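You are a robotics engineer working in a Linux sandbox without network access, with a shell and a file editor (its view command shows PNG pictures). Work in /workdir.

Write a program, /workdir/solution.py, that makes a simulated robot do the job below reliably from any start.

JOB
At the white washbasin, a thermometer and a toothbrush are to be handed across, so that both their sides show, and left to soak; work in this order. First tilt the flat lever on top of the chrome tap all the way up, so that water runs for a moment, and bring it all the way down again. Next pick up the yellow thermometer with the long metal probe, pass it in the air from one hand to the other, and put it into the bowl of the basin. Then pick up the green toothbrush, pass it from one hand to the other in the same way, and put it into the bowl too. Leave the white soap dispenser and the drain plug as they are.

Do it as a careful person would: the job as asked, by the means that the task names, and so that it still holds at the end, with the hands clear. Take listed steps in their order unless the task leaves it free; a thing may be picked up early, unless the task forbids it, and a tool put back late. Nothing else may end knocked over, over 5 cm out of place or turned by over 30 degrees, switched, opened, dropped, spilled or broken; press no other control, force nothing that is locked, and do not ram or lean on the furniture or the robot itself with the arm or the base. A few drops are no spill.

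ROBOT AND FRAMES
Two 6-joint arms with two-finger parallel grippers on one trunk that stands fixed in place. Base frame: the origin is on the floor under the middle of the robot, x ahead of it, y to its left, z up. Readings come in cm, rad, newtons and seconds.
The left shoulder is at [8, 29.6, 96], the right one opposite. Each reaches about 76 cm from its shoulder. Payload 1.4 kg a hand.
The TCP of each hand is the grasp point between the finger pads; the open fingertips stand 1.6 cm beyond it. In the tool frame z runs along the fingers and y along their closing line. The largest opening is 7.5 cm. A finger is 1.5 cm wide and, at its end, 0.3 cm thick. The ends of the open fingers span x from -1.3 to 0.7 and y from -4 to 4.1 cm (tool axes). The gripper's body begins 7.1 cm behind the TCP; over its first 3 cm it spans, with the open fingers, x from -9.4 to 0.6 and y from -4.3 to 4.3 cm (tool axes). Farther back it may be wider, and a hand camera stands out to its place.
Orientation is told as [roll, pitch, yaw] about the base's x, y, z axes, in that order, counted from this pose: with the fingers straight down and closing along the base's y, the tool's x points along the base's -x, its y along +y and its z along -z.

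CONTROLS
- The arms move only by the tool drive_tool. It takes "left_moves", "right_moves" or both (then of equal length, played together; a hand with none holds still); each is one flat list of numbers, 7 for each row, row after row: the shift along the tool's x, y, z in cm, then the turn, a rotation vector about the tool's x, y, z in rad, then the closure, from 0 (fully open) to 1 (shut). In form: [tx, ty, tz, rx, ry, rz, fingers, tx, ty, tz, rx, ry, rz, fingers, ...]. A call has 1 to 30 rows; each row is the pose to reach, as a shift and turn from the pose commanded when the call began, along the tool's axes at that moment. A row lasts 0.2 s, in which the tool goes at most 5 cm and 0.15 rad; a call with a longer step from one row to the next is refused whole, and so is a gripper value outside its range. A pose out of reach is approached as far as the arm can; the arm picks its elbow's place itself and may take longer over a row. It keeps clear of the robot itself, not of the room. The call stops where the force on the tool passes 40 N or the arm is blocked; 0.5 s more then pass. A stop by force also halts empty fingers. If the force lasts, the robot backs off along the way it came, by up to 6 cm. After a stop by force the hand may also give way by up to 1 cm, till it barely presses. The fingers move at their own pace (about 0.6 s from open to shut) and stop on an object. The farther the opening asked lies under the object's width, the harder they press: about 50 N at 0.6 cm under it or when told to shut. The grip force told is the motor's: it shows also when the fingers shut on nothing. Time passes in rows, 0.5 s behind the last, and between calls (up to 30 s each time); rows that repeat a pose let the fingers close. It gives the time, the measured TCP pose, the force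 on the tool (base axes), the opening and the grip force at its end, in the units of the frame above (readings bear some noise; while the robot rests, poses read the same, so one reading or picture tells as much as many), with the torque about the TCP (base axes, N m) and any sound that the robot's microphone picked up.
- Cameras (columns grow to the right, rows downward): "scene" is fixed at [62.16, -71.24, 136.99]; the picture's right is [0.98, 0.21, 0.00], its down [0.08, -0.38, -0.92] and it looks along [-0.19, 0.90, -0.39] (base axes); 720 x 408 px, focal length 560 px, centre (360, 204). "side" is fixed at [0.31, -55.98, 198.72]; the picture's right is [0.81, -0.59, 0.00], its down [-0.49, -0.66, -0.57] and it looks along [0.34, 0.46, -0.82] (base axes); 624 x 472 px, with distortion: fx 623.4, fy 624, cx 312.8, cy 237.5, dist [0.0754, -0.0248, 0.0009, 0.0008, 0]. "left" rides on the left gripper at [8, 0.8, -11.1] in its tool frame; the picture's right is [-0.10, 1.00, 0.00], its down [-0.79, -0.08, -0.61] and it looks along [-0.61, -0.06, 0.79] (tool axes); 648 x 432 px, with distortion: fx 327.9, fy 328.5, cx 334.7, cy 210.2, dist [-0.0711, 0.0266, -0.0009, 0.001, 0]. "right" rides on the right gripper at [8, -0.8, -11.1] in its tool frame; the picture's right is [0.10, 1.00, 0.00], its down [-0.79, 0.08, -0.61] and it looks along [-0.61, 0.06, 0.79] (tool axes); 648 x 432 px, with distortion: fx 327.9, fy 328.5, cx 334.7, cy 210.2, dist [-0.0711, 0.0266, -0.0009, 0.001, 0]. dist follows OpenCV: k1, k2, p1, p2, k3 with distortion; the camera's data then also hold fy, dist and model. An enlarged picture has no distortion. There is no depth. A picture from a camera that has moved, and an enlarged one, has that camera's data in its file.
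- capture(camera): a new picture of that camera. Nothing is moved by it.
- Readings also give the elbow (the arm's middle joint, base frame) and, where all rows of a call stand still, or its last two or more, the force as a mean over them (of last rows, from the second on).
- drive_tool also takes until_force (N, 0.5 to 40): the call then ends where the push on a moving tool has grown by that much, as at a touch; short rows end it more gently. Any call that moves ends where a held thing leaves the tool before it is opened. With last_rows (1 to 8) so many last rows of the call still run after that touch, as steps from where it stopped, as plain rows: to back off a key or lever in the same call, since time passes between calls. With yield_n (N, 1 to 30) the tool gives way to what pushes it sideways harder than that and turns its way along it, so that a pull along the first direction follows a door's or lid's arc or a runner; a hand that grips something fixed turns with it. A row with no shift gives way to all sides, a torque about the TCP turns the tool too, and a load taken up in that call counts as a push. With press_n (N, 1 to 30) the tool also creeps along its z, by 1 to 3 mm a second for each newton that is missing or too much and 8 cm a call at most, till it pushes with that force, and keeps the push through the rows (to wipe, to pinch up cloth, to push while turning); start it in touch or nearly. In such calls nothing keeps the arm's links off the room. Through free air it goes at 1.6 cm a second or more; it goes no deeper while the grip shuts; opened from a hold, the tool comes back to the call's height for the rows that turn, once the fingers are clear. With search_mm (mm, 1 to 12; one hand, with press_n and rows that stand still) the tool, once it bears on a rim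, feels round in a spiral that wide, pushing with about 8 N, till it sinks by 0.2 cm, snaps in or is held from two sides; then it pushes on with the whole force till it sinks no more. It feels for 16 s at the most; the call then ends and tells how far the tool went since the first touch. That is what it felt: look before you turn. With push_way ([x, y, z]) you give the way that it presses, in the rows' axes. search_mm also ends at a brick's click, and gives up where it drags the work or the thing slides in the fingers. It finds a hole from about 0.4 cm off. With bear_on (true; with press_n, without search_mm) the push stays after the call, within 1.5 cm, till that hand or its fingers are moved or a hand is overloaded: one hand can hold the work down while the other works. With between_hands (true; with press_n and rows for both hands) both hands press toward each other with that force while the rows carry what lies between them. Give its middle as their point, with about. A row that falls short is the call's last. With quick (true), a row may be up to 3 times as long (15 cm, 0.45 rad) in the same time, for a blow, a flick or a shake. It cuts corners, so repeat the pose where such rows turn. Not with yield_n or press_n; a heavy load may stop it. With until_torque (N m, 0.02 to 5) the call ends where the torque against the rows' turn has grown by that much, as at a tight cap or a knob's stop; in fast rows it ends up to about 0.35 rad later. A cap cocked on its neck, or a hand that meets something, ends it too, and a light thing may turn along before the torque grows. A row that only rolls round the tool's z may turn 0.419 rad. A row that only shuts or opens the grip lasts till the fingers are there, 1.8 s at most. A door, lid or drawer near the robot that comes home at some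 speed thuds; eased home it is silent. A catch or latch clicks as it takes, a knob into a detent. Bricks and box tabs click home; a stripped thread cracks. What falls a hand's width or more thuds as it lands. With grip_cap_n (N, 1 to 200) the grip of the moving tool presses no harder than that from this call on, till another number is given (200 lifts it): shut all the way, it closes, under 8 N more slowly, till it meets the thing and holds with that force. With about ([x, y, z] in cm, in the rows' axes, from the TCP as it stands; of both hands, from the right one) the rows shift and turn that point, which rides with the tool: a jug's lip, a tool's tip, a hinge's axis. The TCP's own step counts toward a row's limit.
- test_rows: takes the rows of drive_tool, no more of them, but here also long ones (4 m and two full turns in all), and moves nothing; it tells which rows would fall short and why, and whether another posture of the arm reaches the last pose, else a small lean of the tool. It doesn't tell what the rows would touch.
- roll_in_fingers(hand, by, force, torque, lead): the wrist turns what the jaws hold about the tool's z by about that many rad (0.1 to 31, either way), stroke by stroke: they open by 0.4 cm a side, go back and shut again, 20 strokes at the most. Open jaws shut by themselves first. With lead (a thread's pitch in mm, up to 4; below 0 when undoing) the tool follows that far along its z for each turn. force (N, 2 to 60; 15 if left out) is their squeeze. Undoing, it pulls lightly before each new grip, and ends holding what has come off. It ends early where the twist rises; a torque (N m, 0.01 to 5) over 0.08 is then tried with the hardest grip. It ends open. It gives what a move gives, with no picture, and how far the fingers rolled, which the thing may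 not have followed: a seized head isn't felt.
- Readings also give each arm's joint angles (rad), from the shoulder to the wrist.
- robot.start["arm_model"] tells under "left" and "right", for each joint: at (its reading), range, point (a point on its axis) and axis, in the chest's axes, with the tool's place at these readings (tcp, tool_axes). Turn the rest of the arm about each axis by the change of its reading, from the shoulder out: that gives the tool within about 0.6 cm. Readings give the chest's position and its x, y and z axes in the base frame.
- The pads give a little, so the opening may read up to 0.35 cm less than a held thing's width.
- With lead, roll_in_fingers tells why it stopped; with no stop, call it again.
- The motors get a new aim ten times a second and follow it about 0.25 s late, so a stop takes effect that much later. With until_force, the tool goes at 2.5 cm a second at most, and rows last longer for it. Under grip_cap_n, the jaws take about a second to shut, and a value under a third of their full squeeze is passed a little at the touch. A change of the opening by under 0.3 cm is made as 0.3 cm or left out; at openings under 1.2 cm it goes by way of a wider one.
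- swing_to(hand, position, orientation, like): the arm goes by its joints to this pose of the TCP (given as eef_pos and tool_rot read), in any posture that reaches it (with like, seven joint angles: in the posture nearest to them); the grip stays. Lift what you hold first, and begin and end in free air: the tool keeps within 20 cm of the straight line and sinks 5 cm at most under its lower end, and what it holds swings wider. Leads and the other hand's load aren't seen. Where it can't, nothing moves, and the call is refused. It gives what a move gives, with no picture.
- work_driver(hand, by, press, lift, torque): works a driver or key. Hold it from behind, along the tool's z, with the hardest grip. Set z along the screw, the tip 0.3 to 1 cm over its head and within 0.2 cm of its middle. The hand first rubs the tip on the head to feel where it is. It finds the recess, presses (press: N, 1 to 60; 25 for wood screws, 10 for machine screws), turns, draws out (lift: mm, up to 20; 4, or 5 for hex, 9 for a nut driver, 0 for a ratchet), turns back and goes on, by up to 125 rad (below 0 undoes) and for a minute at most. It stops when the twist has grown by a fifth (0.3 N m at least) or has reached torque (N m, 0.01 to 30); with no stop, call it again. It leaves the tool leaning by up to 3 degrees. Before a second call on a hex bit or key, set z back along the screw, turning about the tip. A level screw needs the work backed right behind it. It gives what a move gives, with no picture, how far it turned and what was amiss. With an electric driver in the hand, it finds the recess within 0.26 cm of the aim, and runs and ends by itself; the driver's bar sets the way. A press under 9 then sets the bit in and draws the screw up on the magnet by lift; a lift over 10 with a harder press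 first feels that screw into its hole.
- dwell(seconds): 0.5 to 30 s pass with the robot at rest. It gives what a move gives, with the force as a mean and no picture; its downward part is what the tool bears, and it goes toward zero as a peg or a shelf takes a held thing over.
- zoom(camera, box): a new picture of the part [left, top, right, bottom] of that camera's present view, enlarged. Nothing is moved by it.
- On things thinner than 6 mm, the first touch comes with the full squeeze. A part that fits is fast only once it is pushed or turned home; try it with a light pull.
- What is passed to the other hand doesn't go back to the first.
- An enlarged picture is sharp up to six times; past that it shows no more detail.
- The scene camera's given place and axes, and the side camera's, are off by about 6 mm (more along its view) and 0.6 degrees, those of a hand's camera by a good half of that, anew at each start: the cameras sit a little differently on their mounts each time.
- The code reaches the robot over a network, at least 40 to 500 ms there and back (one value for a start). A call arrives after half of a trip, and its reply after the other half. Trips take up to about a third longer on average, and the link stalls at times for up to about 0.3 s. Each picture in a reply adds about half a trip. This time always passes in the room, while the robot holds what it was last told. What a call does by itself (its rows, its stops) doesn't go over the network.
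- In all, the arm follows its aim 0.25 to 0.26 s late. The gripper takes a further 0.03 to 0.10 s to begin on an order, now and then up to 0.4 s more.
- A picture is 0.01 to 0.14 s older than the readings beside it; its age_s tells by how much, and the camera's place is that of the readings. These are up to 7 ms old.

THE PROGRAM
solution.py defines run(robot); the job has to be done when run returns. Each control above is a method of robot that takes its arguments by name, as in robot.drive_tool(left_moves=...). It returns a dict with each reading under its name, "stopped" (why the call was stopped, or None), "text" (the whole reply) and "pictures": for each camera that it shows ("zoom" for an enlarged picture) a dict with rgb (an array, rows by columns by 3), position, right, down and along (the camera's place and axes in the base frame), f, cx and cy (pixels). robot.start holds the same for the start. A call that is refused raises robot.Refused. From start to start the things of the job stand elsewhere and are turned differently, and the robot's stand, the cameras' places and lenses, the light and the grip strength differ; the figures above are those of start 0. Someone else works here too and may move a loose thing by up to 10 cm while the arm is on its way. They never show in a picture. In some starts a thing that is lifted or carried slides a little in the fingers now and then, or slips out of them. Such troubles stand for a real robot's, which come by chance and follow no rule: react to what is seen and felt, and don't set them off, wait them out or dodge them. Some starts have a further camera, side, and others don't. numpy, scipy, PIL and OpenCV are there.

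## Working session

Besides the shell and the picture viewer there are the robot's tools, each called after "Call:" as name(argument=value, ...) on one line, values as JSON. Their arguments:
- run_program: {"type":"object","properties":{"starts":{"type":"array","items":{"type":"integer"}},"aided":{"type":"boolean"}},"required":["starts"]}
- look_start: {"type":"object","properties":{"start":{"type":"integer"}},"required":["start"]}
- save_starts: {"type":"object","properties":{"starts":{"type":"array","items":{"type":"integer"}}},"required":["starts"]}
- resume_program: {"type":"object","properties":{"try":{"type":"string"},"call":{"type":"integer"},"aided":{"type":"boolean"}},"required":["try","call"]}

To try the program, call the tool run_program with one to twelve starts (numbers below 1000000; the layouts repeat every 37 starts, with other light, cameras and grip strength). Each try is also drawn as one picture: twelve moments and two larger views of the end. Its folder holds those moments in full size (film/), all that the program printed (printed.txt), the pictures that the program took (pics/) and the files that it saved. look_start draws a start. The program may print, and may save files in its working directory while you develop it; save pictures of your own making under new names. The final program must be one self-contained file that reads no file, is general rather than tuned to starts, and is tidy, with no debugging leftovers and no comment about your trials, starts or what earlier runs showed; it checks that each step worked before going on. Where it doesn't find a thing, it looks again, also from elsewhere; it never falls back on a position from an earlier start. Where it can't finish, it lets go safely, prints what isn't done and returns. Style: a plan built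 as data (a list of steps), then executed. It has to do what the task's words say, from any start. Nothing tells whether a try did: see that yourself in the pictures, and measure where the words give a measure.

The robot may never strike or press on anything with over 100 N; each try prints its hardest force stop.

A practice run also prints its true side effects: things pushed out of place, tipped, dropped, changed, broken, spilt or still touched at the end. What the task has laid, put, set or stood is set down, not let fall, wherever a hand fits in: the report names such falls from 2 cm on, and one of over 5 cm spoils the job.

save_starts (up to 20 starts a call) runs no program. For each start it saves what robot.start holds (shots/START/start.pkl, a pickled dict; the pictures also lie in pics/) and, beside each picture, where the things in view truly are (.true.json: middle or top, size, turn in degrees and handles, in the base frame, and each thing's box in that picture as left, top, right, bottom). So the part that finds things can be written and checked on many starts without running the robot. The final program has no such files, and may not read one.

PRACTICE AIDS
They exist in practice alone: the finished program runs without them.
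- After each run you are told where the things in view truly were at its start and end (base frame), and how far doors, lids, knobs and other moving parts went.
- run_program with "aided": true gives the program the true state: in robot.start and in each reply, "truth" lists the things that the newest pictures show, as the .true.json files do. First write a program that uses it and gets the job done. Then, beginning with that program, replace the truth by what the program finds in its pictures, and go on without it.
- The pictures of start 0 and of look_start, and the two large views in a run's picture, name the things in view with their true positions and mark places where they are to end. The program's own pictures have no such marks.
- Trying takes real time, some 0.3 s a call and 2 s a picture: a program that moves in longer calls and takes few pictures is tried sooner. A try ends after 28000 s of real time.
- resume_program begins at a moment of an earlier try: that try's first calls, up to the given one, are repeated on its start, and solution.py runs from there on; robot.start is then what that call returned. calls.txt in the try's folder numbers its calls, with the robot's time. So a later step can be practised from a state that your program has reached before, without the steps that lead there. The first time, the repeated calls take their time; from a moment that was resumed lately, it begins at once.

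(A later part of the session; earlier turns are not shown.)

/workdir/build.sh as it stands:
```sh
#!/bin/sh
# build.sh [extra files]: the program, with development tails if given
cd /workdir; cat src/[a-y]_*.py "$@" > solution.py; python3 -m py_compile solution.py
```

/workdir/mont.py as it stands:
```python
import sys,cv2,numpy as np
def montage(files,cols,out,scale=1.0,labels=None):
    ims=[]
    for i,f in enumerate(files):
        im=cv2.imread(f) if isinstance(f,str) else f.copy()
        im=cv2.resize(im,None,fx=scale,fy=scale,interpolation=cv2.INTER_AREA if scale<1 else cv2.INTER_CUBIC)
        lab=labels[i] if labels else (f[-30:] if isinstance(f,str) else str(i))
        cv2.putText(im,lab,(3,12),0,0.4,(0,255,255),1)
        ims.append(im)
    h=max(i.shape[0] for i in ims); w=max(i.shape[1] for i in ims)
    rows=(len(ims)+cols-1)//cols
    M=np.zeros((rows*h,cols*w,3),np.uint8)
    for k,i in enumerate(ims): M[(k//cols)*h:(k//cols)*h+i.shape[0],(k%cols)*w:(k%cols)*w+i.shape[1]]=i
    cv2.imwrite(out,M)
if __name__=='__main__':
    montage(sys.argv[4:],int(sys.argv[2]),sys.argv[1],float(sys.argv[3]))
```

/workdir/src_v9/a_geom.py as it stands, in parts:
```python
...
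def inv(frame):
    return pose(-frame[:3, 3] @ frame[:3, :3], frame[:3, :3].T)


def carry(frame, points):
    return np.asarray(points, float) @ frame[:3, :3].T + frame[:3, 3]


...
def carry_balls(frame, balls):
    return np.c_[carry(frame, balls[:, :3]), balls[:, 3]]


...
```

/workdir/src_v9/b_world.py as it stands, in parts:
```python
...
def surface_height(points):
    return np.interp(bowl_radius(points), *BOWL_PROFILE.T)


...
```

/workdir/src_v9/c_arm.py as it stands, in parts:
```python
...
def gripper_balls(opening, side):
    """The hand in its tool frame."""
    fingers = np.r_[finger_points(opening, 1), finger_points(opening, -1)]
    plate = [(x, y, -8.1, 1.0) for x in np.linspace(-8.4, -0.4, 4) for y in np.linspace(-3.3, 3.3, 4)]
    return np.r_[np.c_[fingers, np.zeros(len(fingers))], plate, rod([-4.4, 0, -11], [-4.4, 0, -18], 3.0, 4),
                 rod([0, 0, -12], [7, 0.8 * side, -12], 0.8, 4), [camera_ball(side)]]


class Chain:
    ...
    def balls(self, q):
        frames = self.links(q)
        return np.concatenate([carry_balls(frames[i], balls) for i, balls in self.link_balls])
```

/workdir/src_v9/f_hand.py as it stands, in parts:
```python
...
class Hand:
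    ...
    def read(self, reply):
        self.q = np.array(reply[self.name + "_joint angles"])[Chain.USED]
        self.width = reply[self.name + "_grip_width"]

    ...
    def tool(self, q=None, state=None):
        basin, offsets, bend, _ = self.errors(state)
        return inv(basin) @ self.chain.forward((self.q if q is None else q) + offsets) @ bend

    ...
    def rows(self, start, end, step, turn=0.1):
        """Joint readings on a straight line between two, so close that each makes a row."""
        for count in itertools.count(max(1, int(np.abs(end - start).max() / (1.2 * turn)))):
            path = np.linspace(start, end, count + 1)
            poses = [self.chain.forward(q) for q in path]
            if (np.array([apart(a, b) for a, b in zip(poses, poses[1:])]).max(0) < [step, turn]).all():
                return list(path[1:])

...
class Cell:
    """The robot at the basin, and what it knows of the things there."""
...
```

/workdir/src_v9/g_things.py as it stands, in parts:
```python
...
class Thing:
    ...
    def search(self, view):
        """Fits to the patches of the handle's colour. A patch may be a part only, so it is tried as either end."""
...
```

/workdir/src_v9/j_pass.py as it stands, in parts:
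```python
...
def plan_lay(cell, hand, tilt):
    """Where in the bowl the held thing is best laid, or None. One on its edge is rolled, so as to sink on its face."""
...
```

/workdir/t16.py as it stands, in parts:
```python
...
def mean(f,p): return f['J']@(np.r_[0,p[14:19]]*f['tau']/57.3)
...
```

View /workdir/runs/036_start318/film.png

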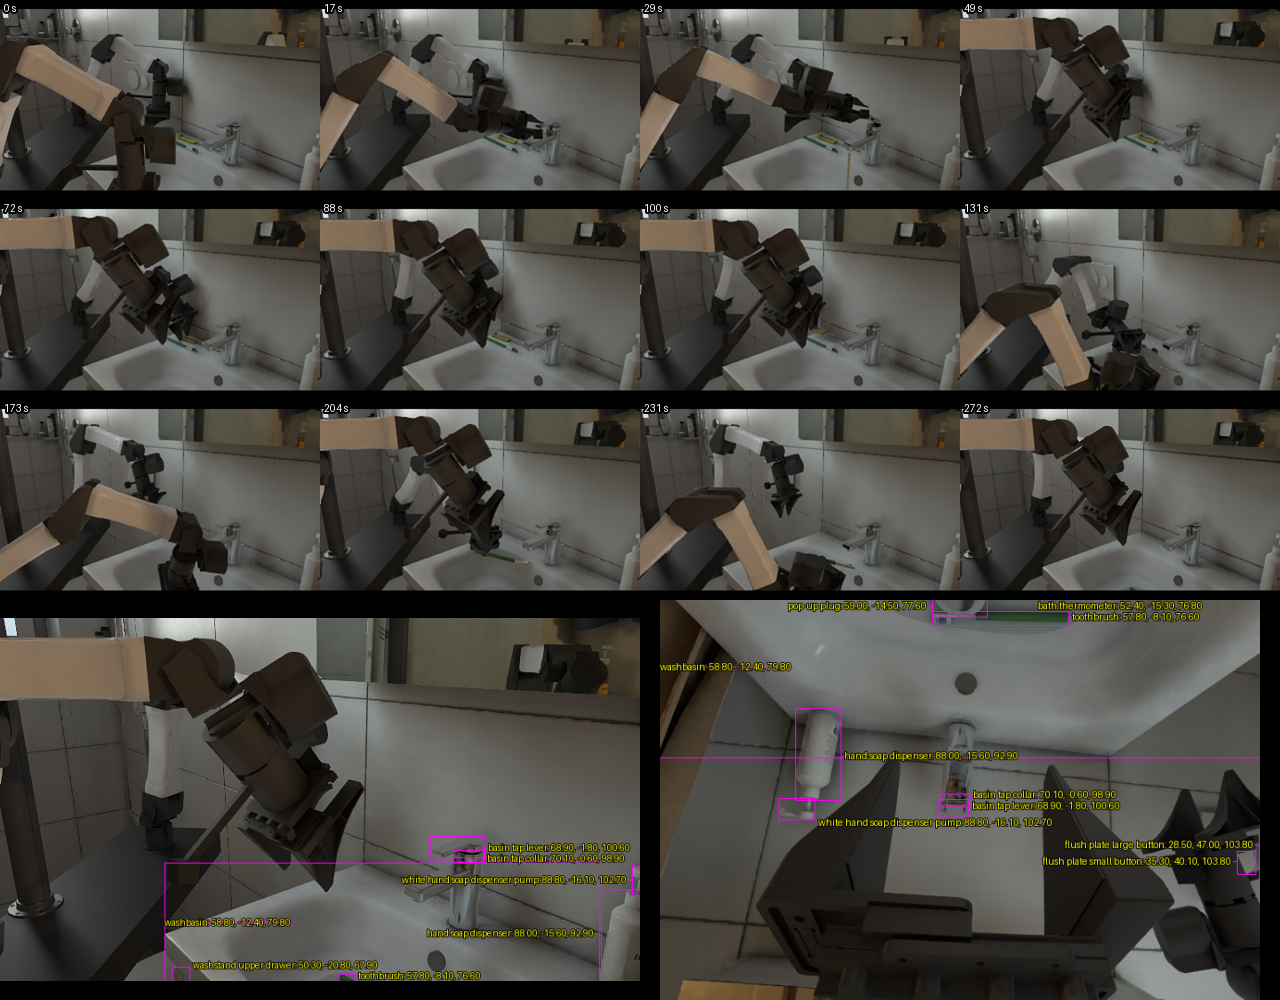

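```bash
cd /workdir; for f in $(grep -l -i "click" runs/*/dbg.txt); do echo "== $f"; grep -n -i -B3 -A1 "click" $f | cut -c1-175; done
```

```text
== runs/009_start4/dbg.txt
60-  plan_lay 5.0s [-23.7  -6.9  76.6] x[-0.26  0.97  0.  ] z[0. 0. 1.]
61-  look 50 right 0 2 at [-23.48  -8.73  81.11] step [0. 0. 0.] [0. 0. 0.]
62-    fit hand 1.00 [-0.17  0.03  0.26] [ 1. -0. -1.] err [ 0.37  0.15 -0.17] yaw 1 tilt 178
63:   ! 53 None ['heard: click']
64-  grip 54 right 4.0 -> 4.03 0.0 at [-23.01  -8.79  77.72] moved [ 0.31 -0.04  0.13] F [0.1 0.4 0.6]
== runs/012_start52/dbg.txt
90-  plan_lay 3.9s [-25.   -5.1  76.6] x[ 0.    1.   -0.02] z[0.   0.02 1.  ]
91-  look 73 right 02 9 at [-25.14  -6.58  81.76] step [ 0.1   0.24 -0.17] [ 0.  0. -0.]
92-    fit hand 1.00 [ 0.09 -0.03 -0.09] [-0.  0. -0.] err [ 0.1  10.04 -0.15] yaw -179 tilt 179
93:   ! 77 None ['heard: click']
94-  grip 77 right 4.0 -> 4.0 0.0 at [-24.77  -7.49  78.83] moved [ 0.08 -0.04 -0.18] F [-0.6  1.1  2. ]
== runs/019_start214/dbg.txt
56-    fit hand 1.00 [-0.17  0.01  0.14] [ 6. -2. -0.] err [ 0.1  -0.08  0.  ] yaw 0 tilt 97
57-  plan_lay 6.1s [-25.   -5.1  76.6] x[ 0.    1.   -0.02] z[0.   0.02 1.  ]
58-DROP at [-22.12  -6.98  84.71] 49
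59:   ! 50 None ['heard: click']
60-  RAISED Setback('the thermometer slipped out of the fingers') 
== runs/020_start233/dbg.txt
39-  look 32 left 02 11 at [-16.56   8.49  80.9 ] step [-0.13 -0.11 -0.12] [ 0.2  0.1 -0.1]
40-    spot thermometer [-16.2   4.6  76.9] 77 v1.0 err [-0.11  0.01  0.22] yaw 0 tilt 6
41-  close_in left True
42:   ! 35 None ['heard: click']
43-  grip 35 left 1.9 -> 2.57 53.8 at [-16.1    6.92  78.32] moved [-0.01  0.11  0.08] F [-0.9  0.2  4.4]
== runs/021_start245/dbg.txt
59-  look 49 right 1 4 at [-23.64   8.01  82.16] step [0. 0. 0.] [0. 0. 0.]
60-    fit hand 1.00 [-0.03  0.02 -0.03] [-2. -0.  0.] 
61-    settle right [0.15] True
62:   ! 51 None ['heard: click']
63-  grip 52 right 4.0 -> 3.97 0.1 at [-23.59   7.8   78.22] moved [-0.14 -0.06 -0.29] F [-2.  -0.   2.5]
== runs/023_start255/dbg.txt
61-  look 50 right 0 10 at [-23.09   6.07  83.08] step [-0.29  0.1  -0.32] [-0.3 -0.3  0.1]
62-    fit hand 0.99 [0.18 0.05 0.06] [-1. -0.  1.] 
63-    settle right [0.36, 0.69, 0.2] True
64:   ! 55 None ['heard: click']
65-  grip 55 right 4.3 -> 4.24 0.0 at [-22.83   6.29  78.8 ] moved [-0.25 -0.04 -0.28] F [-3.6 -0.1  1.5]
== runs/023_start258/dbg.txt
60-  look 48 right  0 at [-25.41  -6.79  82.35] step [0. 0. 0.] [0. 0. 0.]
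61-    fit hand 1.00 [-0.04 -0.02  0.02] [2. 0. 0.] 
62-    settle right [0.49, 0.18] True
63:   ! 52 None ['heard: click']
64-  grip 52 right 4.2 -> 4.14 0.1 at [-24.97  -7.2   79.14] moved [ 0.02 -0.01 -0.02] F [-0.9  0.2  1.5]
== runs/027_start230/dbg.txt
71-  look 58 right 0 10 at [-25.73  -3.49  81.69] step [ 0.07 -0.04  0.09] [ 0.  0. -0.]
72-    fit hand 0.76 [-0.07 -0.07  0.14] [4. 0. 1.] err [ 0.03 -0.24 -0.6 ] yaw 2 tilt 168
73-    settle right [0.58, 0.23] True
74:   ! 62 None ['heard: click']
75-  grip 62 right 4.0 -> 3.98 0.1 at [-24.96  -3.6   78.53] moved [-0.1   0.08 -0.55] F [ 0.6 -1.4  1.5]
== runs/029_start281/dbg.txt
141-  look 119 right 2 10 at [-16.32   4.01  80.13] step [0. 0. 0.] [0. 0. 0.]
142-    spot thermometer [-13.6   2.3  77.6] -78 v1.6  err [-0.03 -0.24  0.5 ] yaw 0 tilt 173
143-  close_in right True
144:   ! 122 stopped in row 10 (right hand): the force on the tool passed its limit at 40 N (the readings are from after the stop); the commanded pose is now the measured one 
145-  look 124 right 012 23 at [-15.74   5.28  83.3 ] step [ 0.06 -0.13  0.02] [ 0.   0.3 -0.3]
== runs/030_start280/dbg.txt
66-  look 60 left 0 5 at [-23.92   5.16  79.9 ] step [-0. -0.  0.] [ 0.  0. -0.]
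67-    spot thermometer [-23.8   4.   77.3] 32 v2.4  err [-0.44  0.01 -0.18] yaw -1 tilt 176
68-  close_in left True
69:   ! 63 None ['heard: click']
70-  grip 63 left 1.9 -> 2.55 55.1 at [-24.96   3.44  78.03] moved [ 0.02  0.07 -0.07] F [-0.7  8.5  1.9]
```

```bash
cd /workdir; cat > t69.py <<'E'
"""t69: fall of the thermometer's button (and of the middle) at release, in aided dev runs"""
import pickle,glob,re,sys,numpy as np
out=[]
for f in sorted(glob.glob('runs/*/dev.pkl')):
    if f<'runs/'+(sys.argv[1] if len(sys.argv)>1 else '014'): continue
    txt=open(f[:-7]+'dbg.txt').read(); m=re.search(r'STEP lay_in_bowl thermometer.*?plan_lay.*?grip (\d+) (\w+) ([\d.]+) -> [^\n]*at \[(.*?)\]',txt,re.S)
    if not m or 'DROP' in m[0] or 'RAISED' in m[0]: continue
    L=pickle.load(open(f,'rb'))[0]; k=int(m[1])
    def T(i,n): return next((t for t in L[i-1][2].get('truth') or [] if t['name']==n),None)
    n='bath thermometer'; a,b,c=T(k-1,n),T(k,n),T(k+1,n); A,B=T(k-1,n+' button'),T(k,n+' button')
    if not a or not b: continue
    out.append((a['centre'][2]-b['centre'][2], A and B and A['centre'][2]-B['centre'][2], f[5:-8], a['tilt'],b['tilt'],'click' in L[k-1][2]['text'], m[4].split()[2], A and A['centre'][2]))
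if __name__=='__main__':
    for o in sorted(out,key=lambda o:o[1] or 0): print(round(o[0],2),o[1] and round(o[1],2),*o[2:],sep=' ',end=' | ')
    print(len(out))
    print([t for t in L[k-1][2]['truth'] if 'thermo' in t['name']] if L[k-1][2].get('truth') else '')
E
python3 t69.py; cat src/b_world.py; grep -n "FINGER\|def gripper_balls" -A0 src/c_arm.py; sed -n '/def gripper_balls/,/^def /p' src/c_arm.py
```

```text
0.4 0.0 014_start137 178 175 False 78.08 76.3 | 0.5 0.0 017_start156 174 174 False 77.88 76.3 | 0.2 0.0 017_start171 177 174 False 78.65 76.4 | 0.3 0.0 020_start223 179 174 False 78.12 76.3 | 0.5 0.0 020_start227 179 176 False 78.01 76.2 | 2.0 0.1 027_start230 169 174 True 78.53 76.3 | 0.2 0.1 014_start131 172 175 False 78.56 76.4 | 0.4 0.1 017_start153 171 175 False 78.19 76.4 | 0.4 0.1 017_start168 177 176 False 78.68 76.4 | 0.4 0.1 024_start264 175 175 False 78.98 76.4 | 0.3 0.1 027_start281 178 173 False 78.38 76.4 | 0.4 0.1 035_start311 178 175 False 77.93 76.4 | 0.6 0.2 020_start229 178 175 False 78.36 76.4 | 0.4 0.2 024_start265 165 175 False 78. 76.5 | 0.4 0.2 024_start278 177 174 False 78.47 76.5 | 0.3 0.2 026_start284 179 175 False 78.38 76.4 | 0.6 0.2 027_start64 6 6 False 78.71 77.9 | 0.6 0.3 014_start145 179 175 False 78.1 76.5 | 0.6 0.3 017_start165 179 175 False 77.76 76.5 | 0.6 0.3 019_start208 178 176 False 78.56 76.5 | 0.7 0.3 020_start225 1 5 False 78.97 78.0 | 0.7 0.3 020_start232 179 175 False 78.09 76.5 | 0.4 0.3 026_start230 165 174 False 78.31 76.5 | 0.5 0.4 014_start133 177 174 False 78.29 76.6 | 0.5 0.4 029_start281 1 5 False 78.44 78.1 | 0.8 0.4 033_start265 173 174 False 78.3 76.6 | 0.7 0.4 017_start145 179 176 False 78.04 76.5 | 0.7 0.4 017_start150 170 174 False 78.34 76.7 | 0.8 0.4 017_start162 169 176 False 78.42 76.5 | 0.8 0.4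 024_start273 173 176 False 78.29 76.5 | 0.5 0.4 031_start230 158 175 False 78.47 76.5 | 1.0 0.5 014_start128 179 175 False 77.9 76.7 | 0.7 0.5 017_start174 178 175 False 78.66 76.8 | 0.7 0.5 020_start226 0 4 False 79.1 78.1 | 0.7 0.5 025_start265 178 175 False 78.73 76.8 | 0.8 0.5 027_start216 172 150 False 78.48 76.9 | 0.6 0.5 028_start214 23 3 False 77.79 78.1 | 1.1 0.5 032_start214 178 175 False 78.76 76.7 | 0.9 0.6 014_start144 168 175 False 78.17 76.8 | 0.6 0.6 019_start210 175 174 False 78.77 77.0 | 0.9 0.6 020_start224 179 174 False 78.33 76.8 | 0.8 0.6 025_start266 172 175 False 78.5 77.0 | 0.7 0.6 025_start278 177 174 False 78.23 76.8 | 0.9 0.6 033_start278 178 151 False 78.7 77.0 | 0.7 0.6 014_start140 172 175 False 78.4 76.9 | 0.9 0.6 019_start220 178 174 False 78.48 76.9 | 0.7 0.6 035_start300 174 174 False 78.51 76.9 | 0.9 0.7 020_start231 177 173 False 78.37 77.1 | 0.9 0.7 014_start132 175 174 False 78.43 77.0 | 1.2 0.7 014_start143 179 175 False 78.49 76.9 | 0.7 0.7 025_start271 176 175 False 78.55 77.0 | 0.8 0.7 027_start280 22 6 False 78.1 78.4 | 0.8 0.7 033_start266 177 175 False 77.92 77.0 | 1.2 0.8 014_start136 178 175 False 78.05 77.0 | 1.5 0.8 017_start177 173 176 False 78.21 77.0 | 1.2 0.8 017_start147 178 176 False 78.43 76.9 | 1.2 0.9 020_start233 179 174 False 78.48 77.1 | 1.2 0.9 026_start283 178 156 False 78.95 77.3 | 1.1 0.9 017_start159 179 174 False 78.67 77.0 | 1.5 1.0 014_start139 178 176 False 78.65 77.1 | 1.4 1.0 014_start142 178 175 False 78.09 77.2 | 1.8 1.0 030_start280 5 6 False 78.56 78.6 | 1.0 1.1 026_start282 3 6 False 78.68 78.8 | 1.0 1.1 026_start233 3 4 False 78.74 78.9 | 1.2 1.2 020_start222 2 5 False 78.84 78.9 | 1.8 1.4 020_start228 15 4 False 79.69 79.0 | 66

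# ---------------------------------------------------------------- the washbasin's shape, in its own frame

BASIN_AHEAD = [68.0, 1.0, 45 * DEG]  # where the robot first looks for the tap: its x, y and turn in the base frame
DECK = 85.7
WALL = 5.83
RIM_LOW, RIM_HIGH = np.array([-38.5, -30.1]), np.array([WALL, 29.4])
BOWL_MIDDLE, BOWL_HALF, BOWL_DEPTH = np.array([-19.8, -0.3]), np.array([14.6, 24.0]), 10.3
BOWL_PROFILE = np.array([  # bowl_radius, height
    [0, 75.4], [0.3, 75.65], [0.45, 75.9], [0.58, 76.35], [0.68, 77.15], [0.79, 78.1], [0.926, 82.3], [1, DECK]])
PLUG, PLUG_RADIUS = np.array([-17.66, -2.0, 77.7]), 3.25
PLUG_CAP = np.array([PLUG + rot(k * np.pi / 8 * Z) @ edge for k in range(16)
                     for edge in (PLUG_RADIUS * X - 0.3 * Z, 2 * X + 0.7 * Z)])
PLUG_GUARD = np.c_[PLUG_CAP, np.full(len(PLUG_CAP), 1.3)]  # a light touch moves the plug, so it gets a wider berth
LEVER_PIVOT, LEVER_TIP, LEVER_TRAVEL = np.array([1.3, 0.0, 100.0]), np.array([-8.3, 0.0, 101.0]), 28 * DEG
TAP_BODY, TAP_FOOT = (0, 0, 2.35, 101.6), (0, 0, 2.8, DECK + 0.7)
TAP_MIRROR = np.array([rot(k * np.pi / 8 * Z) @ [TAP_BODY[2], 0, z] for k in range(16) for z in (TAP_FOOT[3], 93)])
SPOUT = ([-14.0, -2.3, 94.6], [0, 2.3, 97.6])
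LEVER = ([-8.4, -1.3, 100.6], [0, 1.3, 101.4])
CABINET = ([-4.8, -32, 122.7], [20, 31.2, 220])
FLUSH_PLATE = ([3.8, 45, 94], [20, 72, 113])
TOWEL = ([-45, -80, 0], [20, -31, 115])
DISPENSER_ZONE = ([-5, -30, 80], [20, -13, 105.5])
CARRY_ZONE = ([-30, -18, 70], [6, 26, 98])


def bowl_radius(points):
    """0 in the middle of the bowl, 1 on its edge."""
    return ((np.abs(points[..., :2] - BOWL_MIDDLE) / BOWL_HALF) ** 4).sum(-1) ** 0.25


def surface_height(points):
    return np.interp(bowl_radius(points), *BOWL_PROFILE.T)


def basin_distance(points):
    height = surface_height(points)
    slope = np.hypot(surface_height(points + 0.3 * X) - height, surface_height(points + 0.3 * Y) - height) / 0.3
    above = (points[..., 2] - height) / np.hypot(1, slope)
    return np.maximum(above, box_distance(points, [*RIM_LOW, 0], [*RIM_HIGH, DECK]))


def room_distance(points):
    """Distance to all that is fixed, but for the basin itself."""
    boxes = SPOUT, LEVER, CABINET, FLUSH_PLATE, TOWEL, DISPENSER_ZONE
    posts = TAP_BODY, TAP_FOOT, (*PLUG[:2], PLUG_RADIUS, PLUG[2] + 0.7)
    return np.min([WALL - points[..., 0], *(post_distance(points, *post) for post in posts),
                   *(box_distance(points, *box) for box in boxes)], axis=0)


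3:FINGER_TIP = 1.6
--
5:FINGER_PROFILE = np.array([  # along the tool's z: z, the back edge's x, thickness
--
8:FINGER_EDGE = 0.65
--
17:    points = [(x, sign * (opening / 2 + y), z) for z, back, thick in FINGER_PROFILE for y in (0, thick)
18:              for x in np.linspace(back, FINGER_EDGE, 2 + int(-back / 2.5))]
--
24:    z = np.linspace(-4, FINGER_TIP, 29)
25:    edges = np.r_[np.interp(z, *FINGER_PROFILE[::-1, :2].T), np.full(len(z), FINGER_EDGE)]
--
31:    body = np.array(list(itertools.product((-9.4, FINGER_EDGE), (-4.5, 4.5), (-7, -9))))
--
36:def gripper_balls(opening, side):
def gripper_balls(opening, side):
    """The hand in its tool frame."""
    fingers = np.r_[finger_points(opening, 1), finger_points(opening, -1)]
    plate = [(x, y, -8.1, 1.0) for x in np.linspace(-8.4, -0.4, 4) for y in np.linspace(-3.3, 3.3, 4)]
    return np.r_[np.c_[fingers, np.zeros(len(fingers))], plate, rod([-4.4, 0, -11], [-4.4, 0, -18], 3.0, 4),
                 rod([0, 0, -12], [7, 0.8 * side, -12], 0.8, 4), [camera_ball(side)]]


class Chain:
    """The six joints of one arm, in the base frame."""
    USED = [0, 1, 3, 4, 5, 6]
    HUB = [-4.4, 0, -16.6]  # where the last two axes meet, in the tool's frame

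    def __init__(self, model, chest):
        self.home = np.array(model["at"])[self.USED]
        self.low, self.high = np.array(model["range"])[self.USED].T
        self.points = carry(chest, np.array(model["point"])[self.USED])
        self.axes = np.array([chest[:3, :3] @ unit(model["axis"][i]) for i in self.USED])
        self.tool = chest @ pose(model["tcp"], axes_from(model["tool_axes"][2], model["tool_axes"][0]))
        shoulder, elbow, wrist = self.points[1:4]
        bent = abs(angle_about(self.axes[2], elbow - shoulder, wrist - elbow))
        self.low[2] = self.home[2] - bent  # the elbow goes no farther than straight
        outward = unit(np.cross(wrist - elbow, self.axes[2]))
        outward *= np.sign(outward @ (elbow - shoulder))
        hub = carry(self.tool, self.HUB)
        motor = hub + 6.5 * unit(self.points[4] - hub)
        self.link_balls = [(1, rod(shoulder, elbow, 4.0, 5)), (2, rod(elbow + 5 * outward, wrist, 4.3, 7)),
                           (3, rod(wrist, motor, 4.2, 4))]

    def links(self, q):
        frames, frame = [], np.eye(4)
        for point, axis, angle in zip(self.points, self.axes, q - self.home):
            turn = rot(axis * angle)
            frame = frame @ pose(point - turn @ point, turn)
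            frames.append(frame)
        return frames

    def forward(self, q):
        return self.links(q)[-1] @ self.tool

    def jacobian(self, q):
        """The tool's pose, and its shift and turn (base axes) for each joint's radian."""
        frames = np.array(self.links(q))
        tool = frames[-1] @ self.tool
        axes = np.einsum("nij,nj->ni", frames[:, :3, :3], self.axes)
        points = np.einsum("nij,nj->ni", frames[:, :3, :3], self.points) + frames[:, :3, 3]
        return tool, np.r_[np.cross(axes, tool[:3, 3] - points).T, axes.T]

    def rough(self, goal):
        """The joint angles for a tool pose, as if the axes were exactly parallel or square to each other."""
        axes, (post, shoulder, elbow, wrist) = self.axes, self.points[:4]
        hub, motion = carry(self.tool, self.HUB), goal @ inv(self.tool)
        swing = angle_about(axes[0], hub - post, carry(motion, hub) - post)
        motion = pose(post, rot(-swing * axes[0])) @ pose(-post) @ motion
        last = motion[:3, :3] @ axes[5]
        fifth = np.cross(axes[1], last) * np.sign(np.linalg.det(axes[[1, 5, 4]]))
        pitch = angle_about(axes[1], axes[4], fifth)
        yaw = angle_about(unit(fifth), rot(pitch * axes[1]) @ axes[5], last)
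        roll = angle_about(last, fifth, motion[:3, :3] @ axes[4])
        reach = carry(motion, hub) + rot(pitch * axes[1]) @ (wrist - hub) - shoulder
        upper, fore = elbow - shoulder, wrist - elbow
        cosine = (reach @ reach - upper @ upper - fore @ fore) / (2 * np.linalg.norm(upper) * np.linalg.norm(fore))
        bent = angle_about(axes[1], upper, fore)
        bend = np.sign(bent) * np.arccos(np.clip(cosine, -1, 1)) - bent
        raised = angle_about(axes[1], upper + rot(bend * axes[1]) @ fore, reach)
        signs = np.sign(np.r_[1, axes[1:4] @ axes[1], 1, 1])
        turns = signs * [swing, raised, bend, pitch - raised - bend, yaw, roll]
        return self.home + (turns + np.pi) % (2 * np.pi) - np.pi

    def inverse(self, goal, offsets, margin=0.07):
        """The joint readings that reach the goal when the joints stand off by the offsets, or None."""
        q = self.rough(goal) - offsets
        for _ in range(6):
            if self.leeway(q).min() < -0.1:
                break
            tool, jacobian = self.jacobian(q + offsets)
            miss = np.r_[goal[:3, 3] - tool[:3, 3], cv2.Rodrigues(goal[:3, :3] @ tool[:3, :3].T)[0].ravel()]
            if np.linalg.norm(miss[:3]) + 20 * np.linalg.norm(miss[3:]) < 0.01:
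                return q if self.leeway(q).min() > margin else None
            q = q + np.clip(np.linalg.lstsq(jacobian, miss, rcond=None)[0], -0.3, 0.3)
        return None

    def leeway(self, q):
        return np.minimum(q - self.low, self.high - q)

    def balls(self, q):
        frames = self.links(q)
        return np.concatenate([carry_balls(frames[i], balls) for i, balls in self.link_balls])
```

```bash
cd /workdir; cat > t70.py <<'E'
"""t70: believed gap under the button at release against its true fall"""
from dev import *
import re,sys
class R: start=pickle.load(open(sorted(glob.glob('shots/*/start.pkl'))[0],'rb'))
cell=Cell(R); th=cell.things['thermometer']; rows=[]
for f in sorted(glob.glob('runs/*/dev.pkl')):
    if f<'runs/'+(sys.argv[1] if len(sys.argv)>1 else '014'): continue
    txt=open(f[:-7]+'dbg.txt').read(); m=re.search(r'STEP lay_in_bowl thermometer.*?plan_lay.*?grip (\d+) (\w+) ([\d.]+) -> [^\n]*at \[(.*?)\] moved \[(.*?)\]',txt,re.S)
    if not m or 'DROP' in m[0] or 'RAISED' in m[0] or float(m[3])<3.5: continue
    L,V=pickle.load(open(f,'rb')); k=int(m[1]); h=getattr(cell,m[2])
    d=[d for d in V if d['call']<k][-1]
    if d['fit'][2] is None: continue
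    grip=inv(d['tool'])@d['fit'][2]; h.read(L[k-2][2]); cell.bearings.state=L[k-2][3]; tool=h.tool()
    tool[:3,3]=np.array(m[4].split(),float)-np.array(m[5].split(),float); F=tool@grip
    if F[2,2]>0.9 and 0: continue
    def gap(B): return (B[:,2]-B[:,3]-surface_height(B[:,:3])).min()
    g=[gap(carry_balls(F,th.spared)),gap(carry_balls(tool,gripper_balls(round(h.width+1.2,1),h.side))),gap(th.balls(F))]
    def T(i,n): return next((t for t in L[i-1][2].get('truth') or [] if t['name']==n),None)
    A,B=T(k-1,'bath thermometer button'),T(k,'bath thermometer button')
    if A and B and B['centre'][2]>77: continue
    rows.append((f[5:-8],*g,A['centre'][2]-B['centre'][2] if A and B else np.nan,'click' in L[k-1][2]['text']+L[k-2][2]['text'],carry(inv(F),tool[:3,3])[0]))
a=np.array([r[1:] for r in rows],float); ok=np.isfinite(a[:,3])
print(len(a),ok.sum(),'mean',np.nanmean(a,0),'sd',np.nanstd(a,0))
print('least gap',a[:,:3].min(1).mean(),a[:,:3].min(1).std())
print('corr',np.corrcoef(a[ok][:,[0,1,2,3,5]].T)[3]); e=a[ok,3]-a[ok,0]; print('fall - believed gap',e.mean(),e.std())
for r in rows:
    if r[5] or r[1]>0.45 or r[1]<-0.3: print(r[0],np.array(r[1:],float))
E
python3 t70.py
```

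```text
103 55 mean [ 0.14  0.72  1.14  0.44  0.04 -0.02] sd [0.21 0.36 0.22 0.28 0.19 2.27]
least gap 0.13466468005742405 0.20552922973950544
corr [ 0.39  0.23  0.33  1.   -0.13]
fall - believed gap 0.3475909442084744 0.2674732500350318
014_start132 [ 0.5   0.67  1.5   0.7   0.   -1.98]
017_start156 [-0.33 -0.15  0.75  0.    0.   -1.79]
021_start243 [ 0.61  0.77  1.59   nan  0.   -2.16]
021_start245 [ 0.35  0.9   1.41   nan  1.   -2.81]
021_start246 [0.47 1.04 1.53  nan 0.   2.73]
023_start252 [0.65 1.21 1.62  nan 0.   2.84]
023_start255 [ 0.62  1.55  1.56   nan  1.   -3.31]
023_start258 [ 0.6   1.28  1.65   nan  1.   -1.94]
023_start260 [ 0.63  1.14  1.68   nan  0.   -1.45]
023_start263 [ 0.6   1.23  1.6    nan  0.   -1.53]
027_start230 [ 0.59  1.34  1.64  0.1   1.   -0.87]
```

```bash
cd /workdir; ./build.sh; cmp solution.py final_v2.py && md5sum solution.py; diff final_v1.py solution.py; grep -nE "open\(|pickle|dbg|truth|print\(" solution.py; awk 'length>120' solution.py | wc -l
```

```text
6b71103be94d0f37559b1458e7f00f9e  solution.py
1433a1434,1439
> def seat(grip):
>     """A frame of a held thing, in the tool's: along the handle to the camera, and with its z towards the hand."""
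>     along = grip[:3, 0] * np.sign(grip[0, 0])
>     return pose(grip[:3, 3], axes_from(np.cross(Y, along), along))
> 
> 
1435c1441,1444
<     """See how the thing now sits in the fingers; it may have slid along them or swung between them. Gives the view."""
---
>     """See how the thing now sits in the fingers; it may have slid along them or swung between them. Gives the view.
> 
>     Seen nearly end-on, a handle has the same outline from above as from below; the camera is above it in every grasp.
>     """
1436a1446
>     tool, mount = hand.tool(), hand.errors()[3]
1438,1441c1448,1450
<         guess = hand.tool() @ pose(axes=rot(swung * DEG * Y)) @ thing.grip @ pose(slid * X)
<         fit = thing.fit(guess, Thing.IN_HAND, [view])
<         if fit is not None and fit[1] > 0.6:
<             thing.grip = inv(hand.tool()) @ thing.oriented(fit[0], thing.blue_vote(view, fit[0]))
---
>         fit = thing.fit(tool @ pose(axes=rot(swung * DEG * Y)) @ thing.grip @ pose(slid * X), Thing.IN_HAND, [view])
>         if fit is not None and fit[1] > 0.6 and (inv(seat(inv(tool) @ fit[0])) @ mount)[2, 3] > thing.half[2]:
>             thing.grip = inv(tool) @ thing.oriented(fit[0], thing.blue_vote(view, fit[0]))
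1496,1501d1504
< def seat(thing):
<     """A frame of the held thing, in the tool's: along the handle to the camera, and with its z towards the hand."""
<     along = thing.grip[:3, 0] * np.sign(thing.grip[0, 0])
<     return pose(thing.grip[:3, 3], axes_from(np.cross(Y, along), along))
< 
< 
1509c1512
<     return min((seat(thing) @ OPPOSITE @ grasp(offset, 0.3, lean) for offset in offsets), key=cost)
---
>     return min((seat(thing.grip) @ OPPOSITE @ grasp(offset, 0.3, lean) for offset in offsets), key=cost)
1524c1527
<         tool = frame @ inv(seat(thing))
---
>         tool = frame @ inv(seat(thing.grip))
1591,1592c1594,1596
<     sign = np.sign(hand.load.grip[0, 0])
<     tool = pose(rest[:3, 3], axes_from(rest[:3, 2], sign * rest[:3, 0]) @ rot(tilt * DEG * Y)) @ inv(seat(hand.load))
---
>     grip = hand.load.grip
>     axes = axes_from(rest[:3, 2], np.sign(grip[0, 0]) * rest[:3, 0]) @ rot(tilt * DEG * Y)
>     tool = pose(rest[:3, 3], axes) @ inv(seat(grip))
1735:                print(f"Not done: {', '.join(dict.fromkeys(parts[index:]))} ({trouble}).")
0
```

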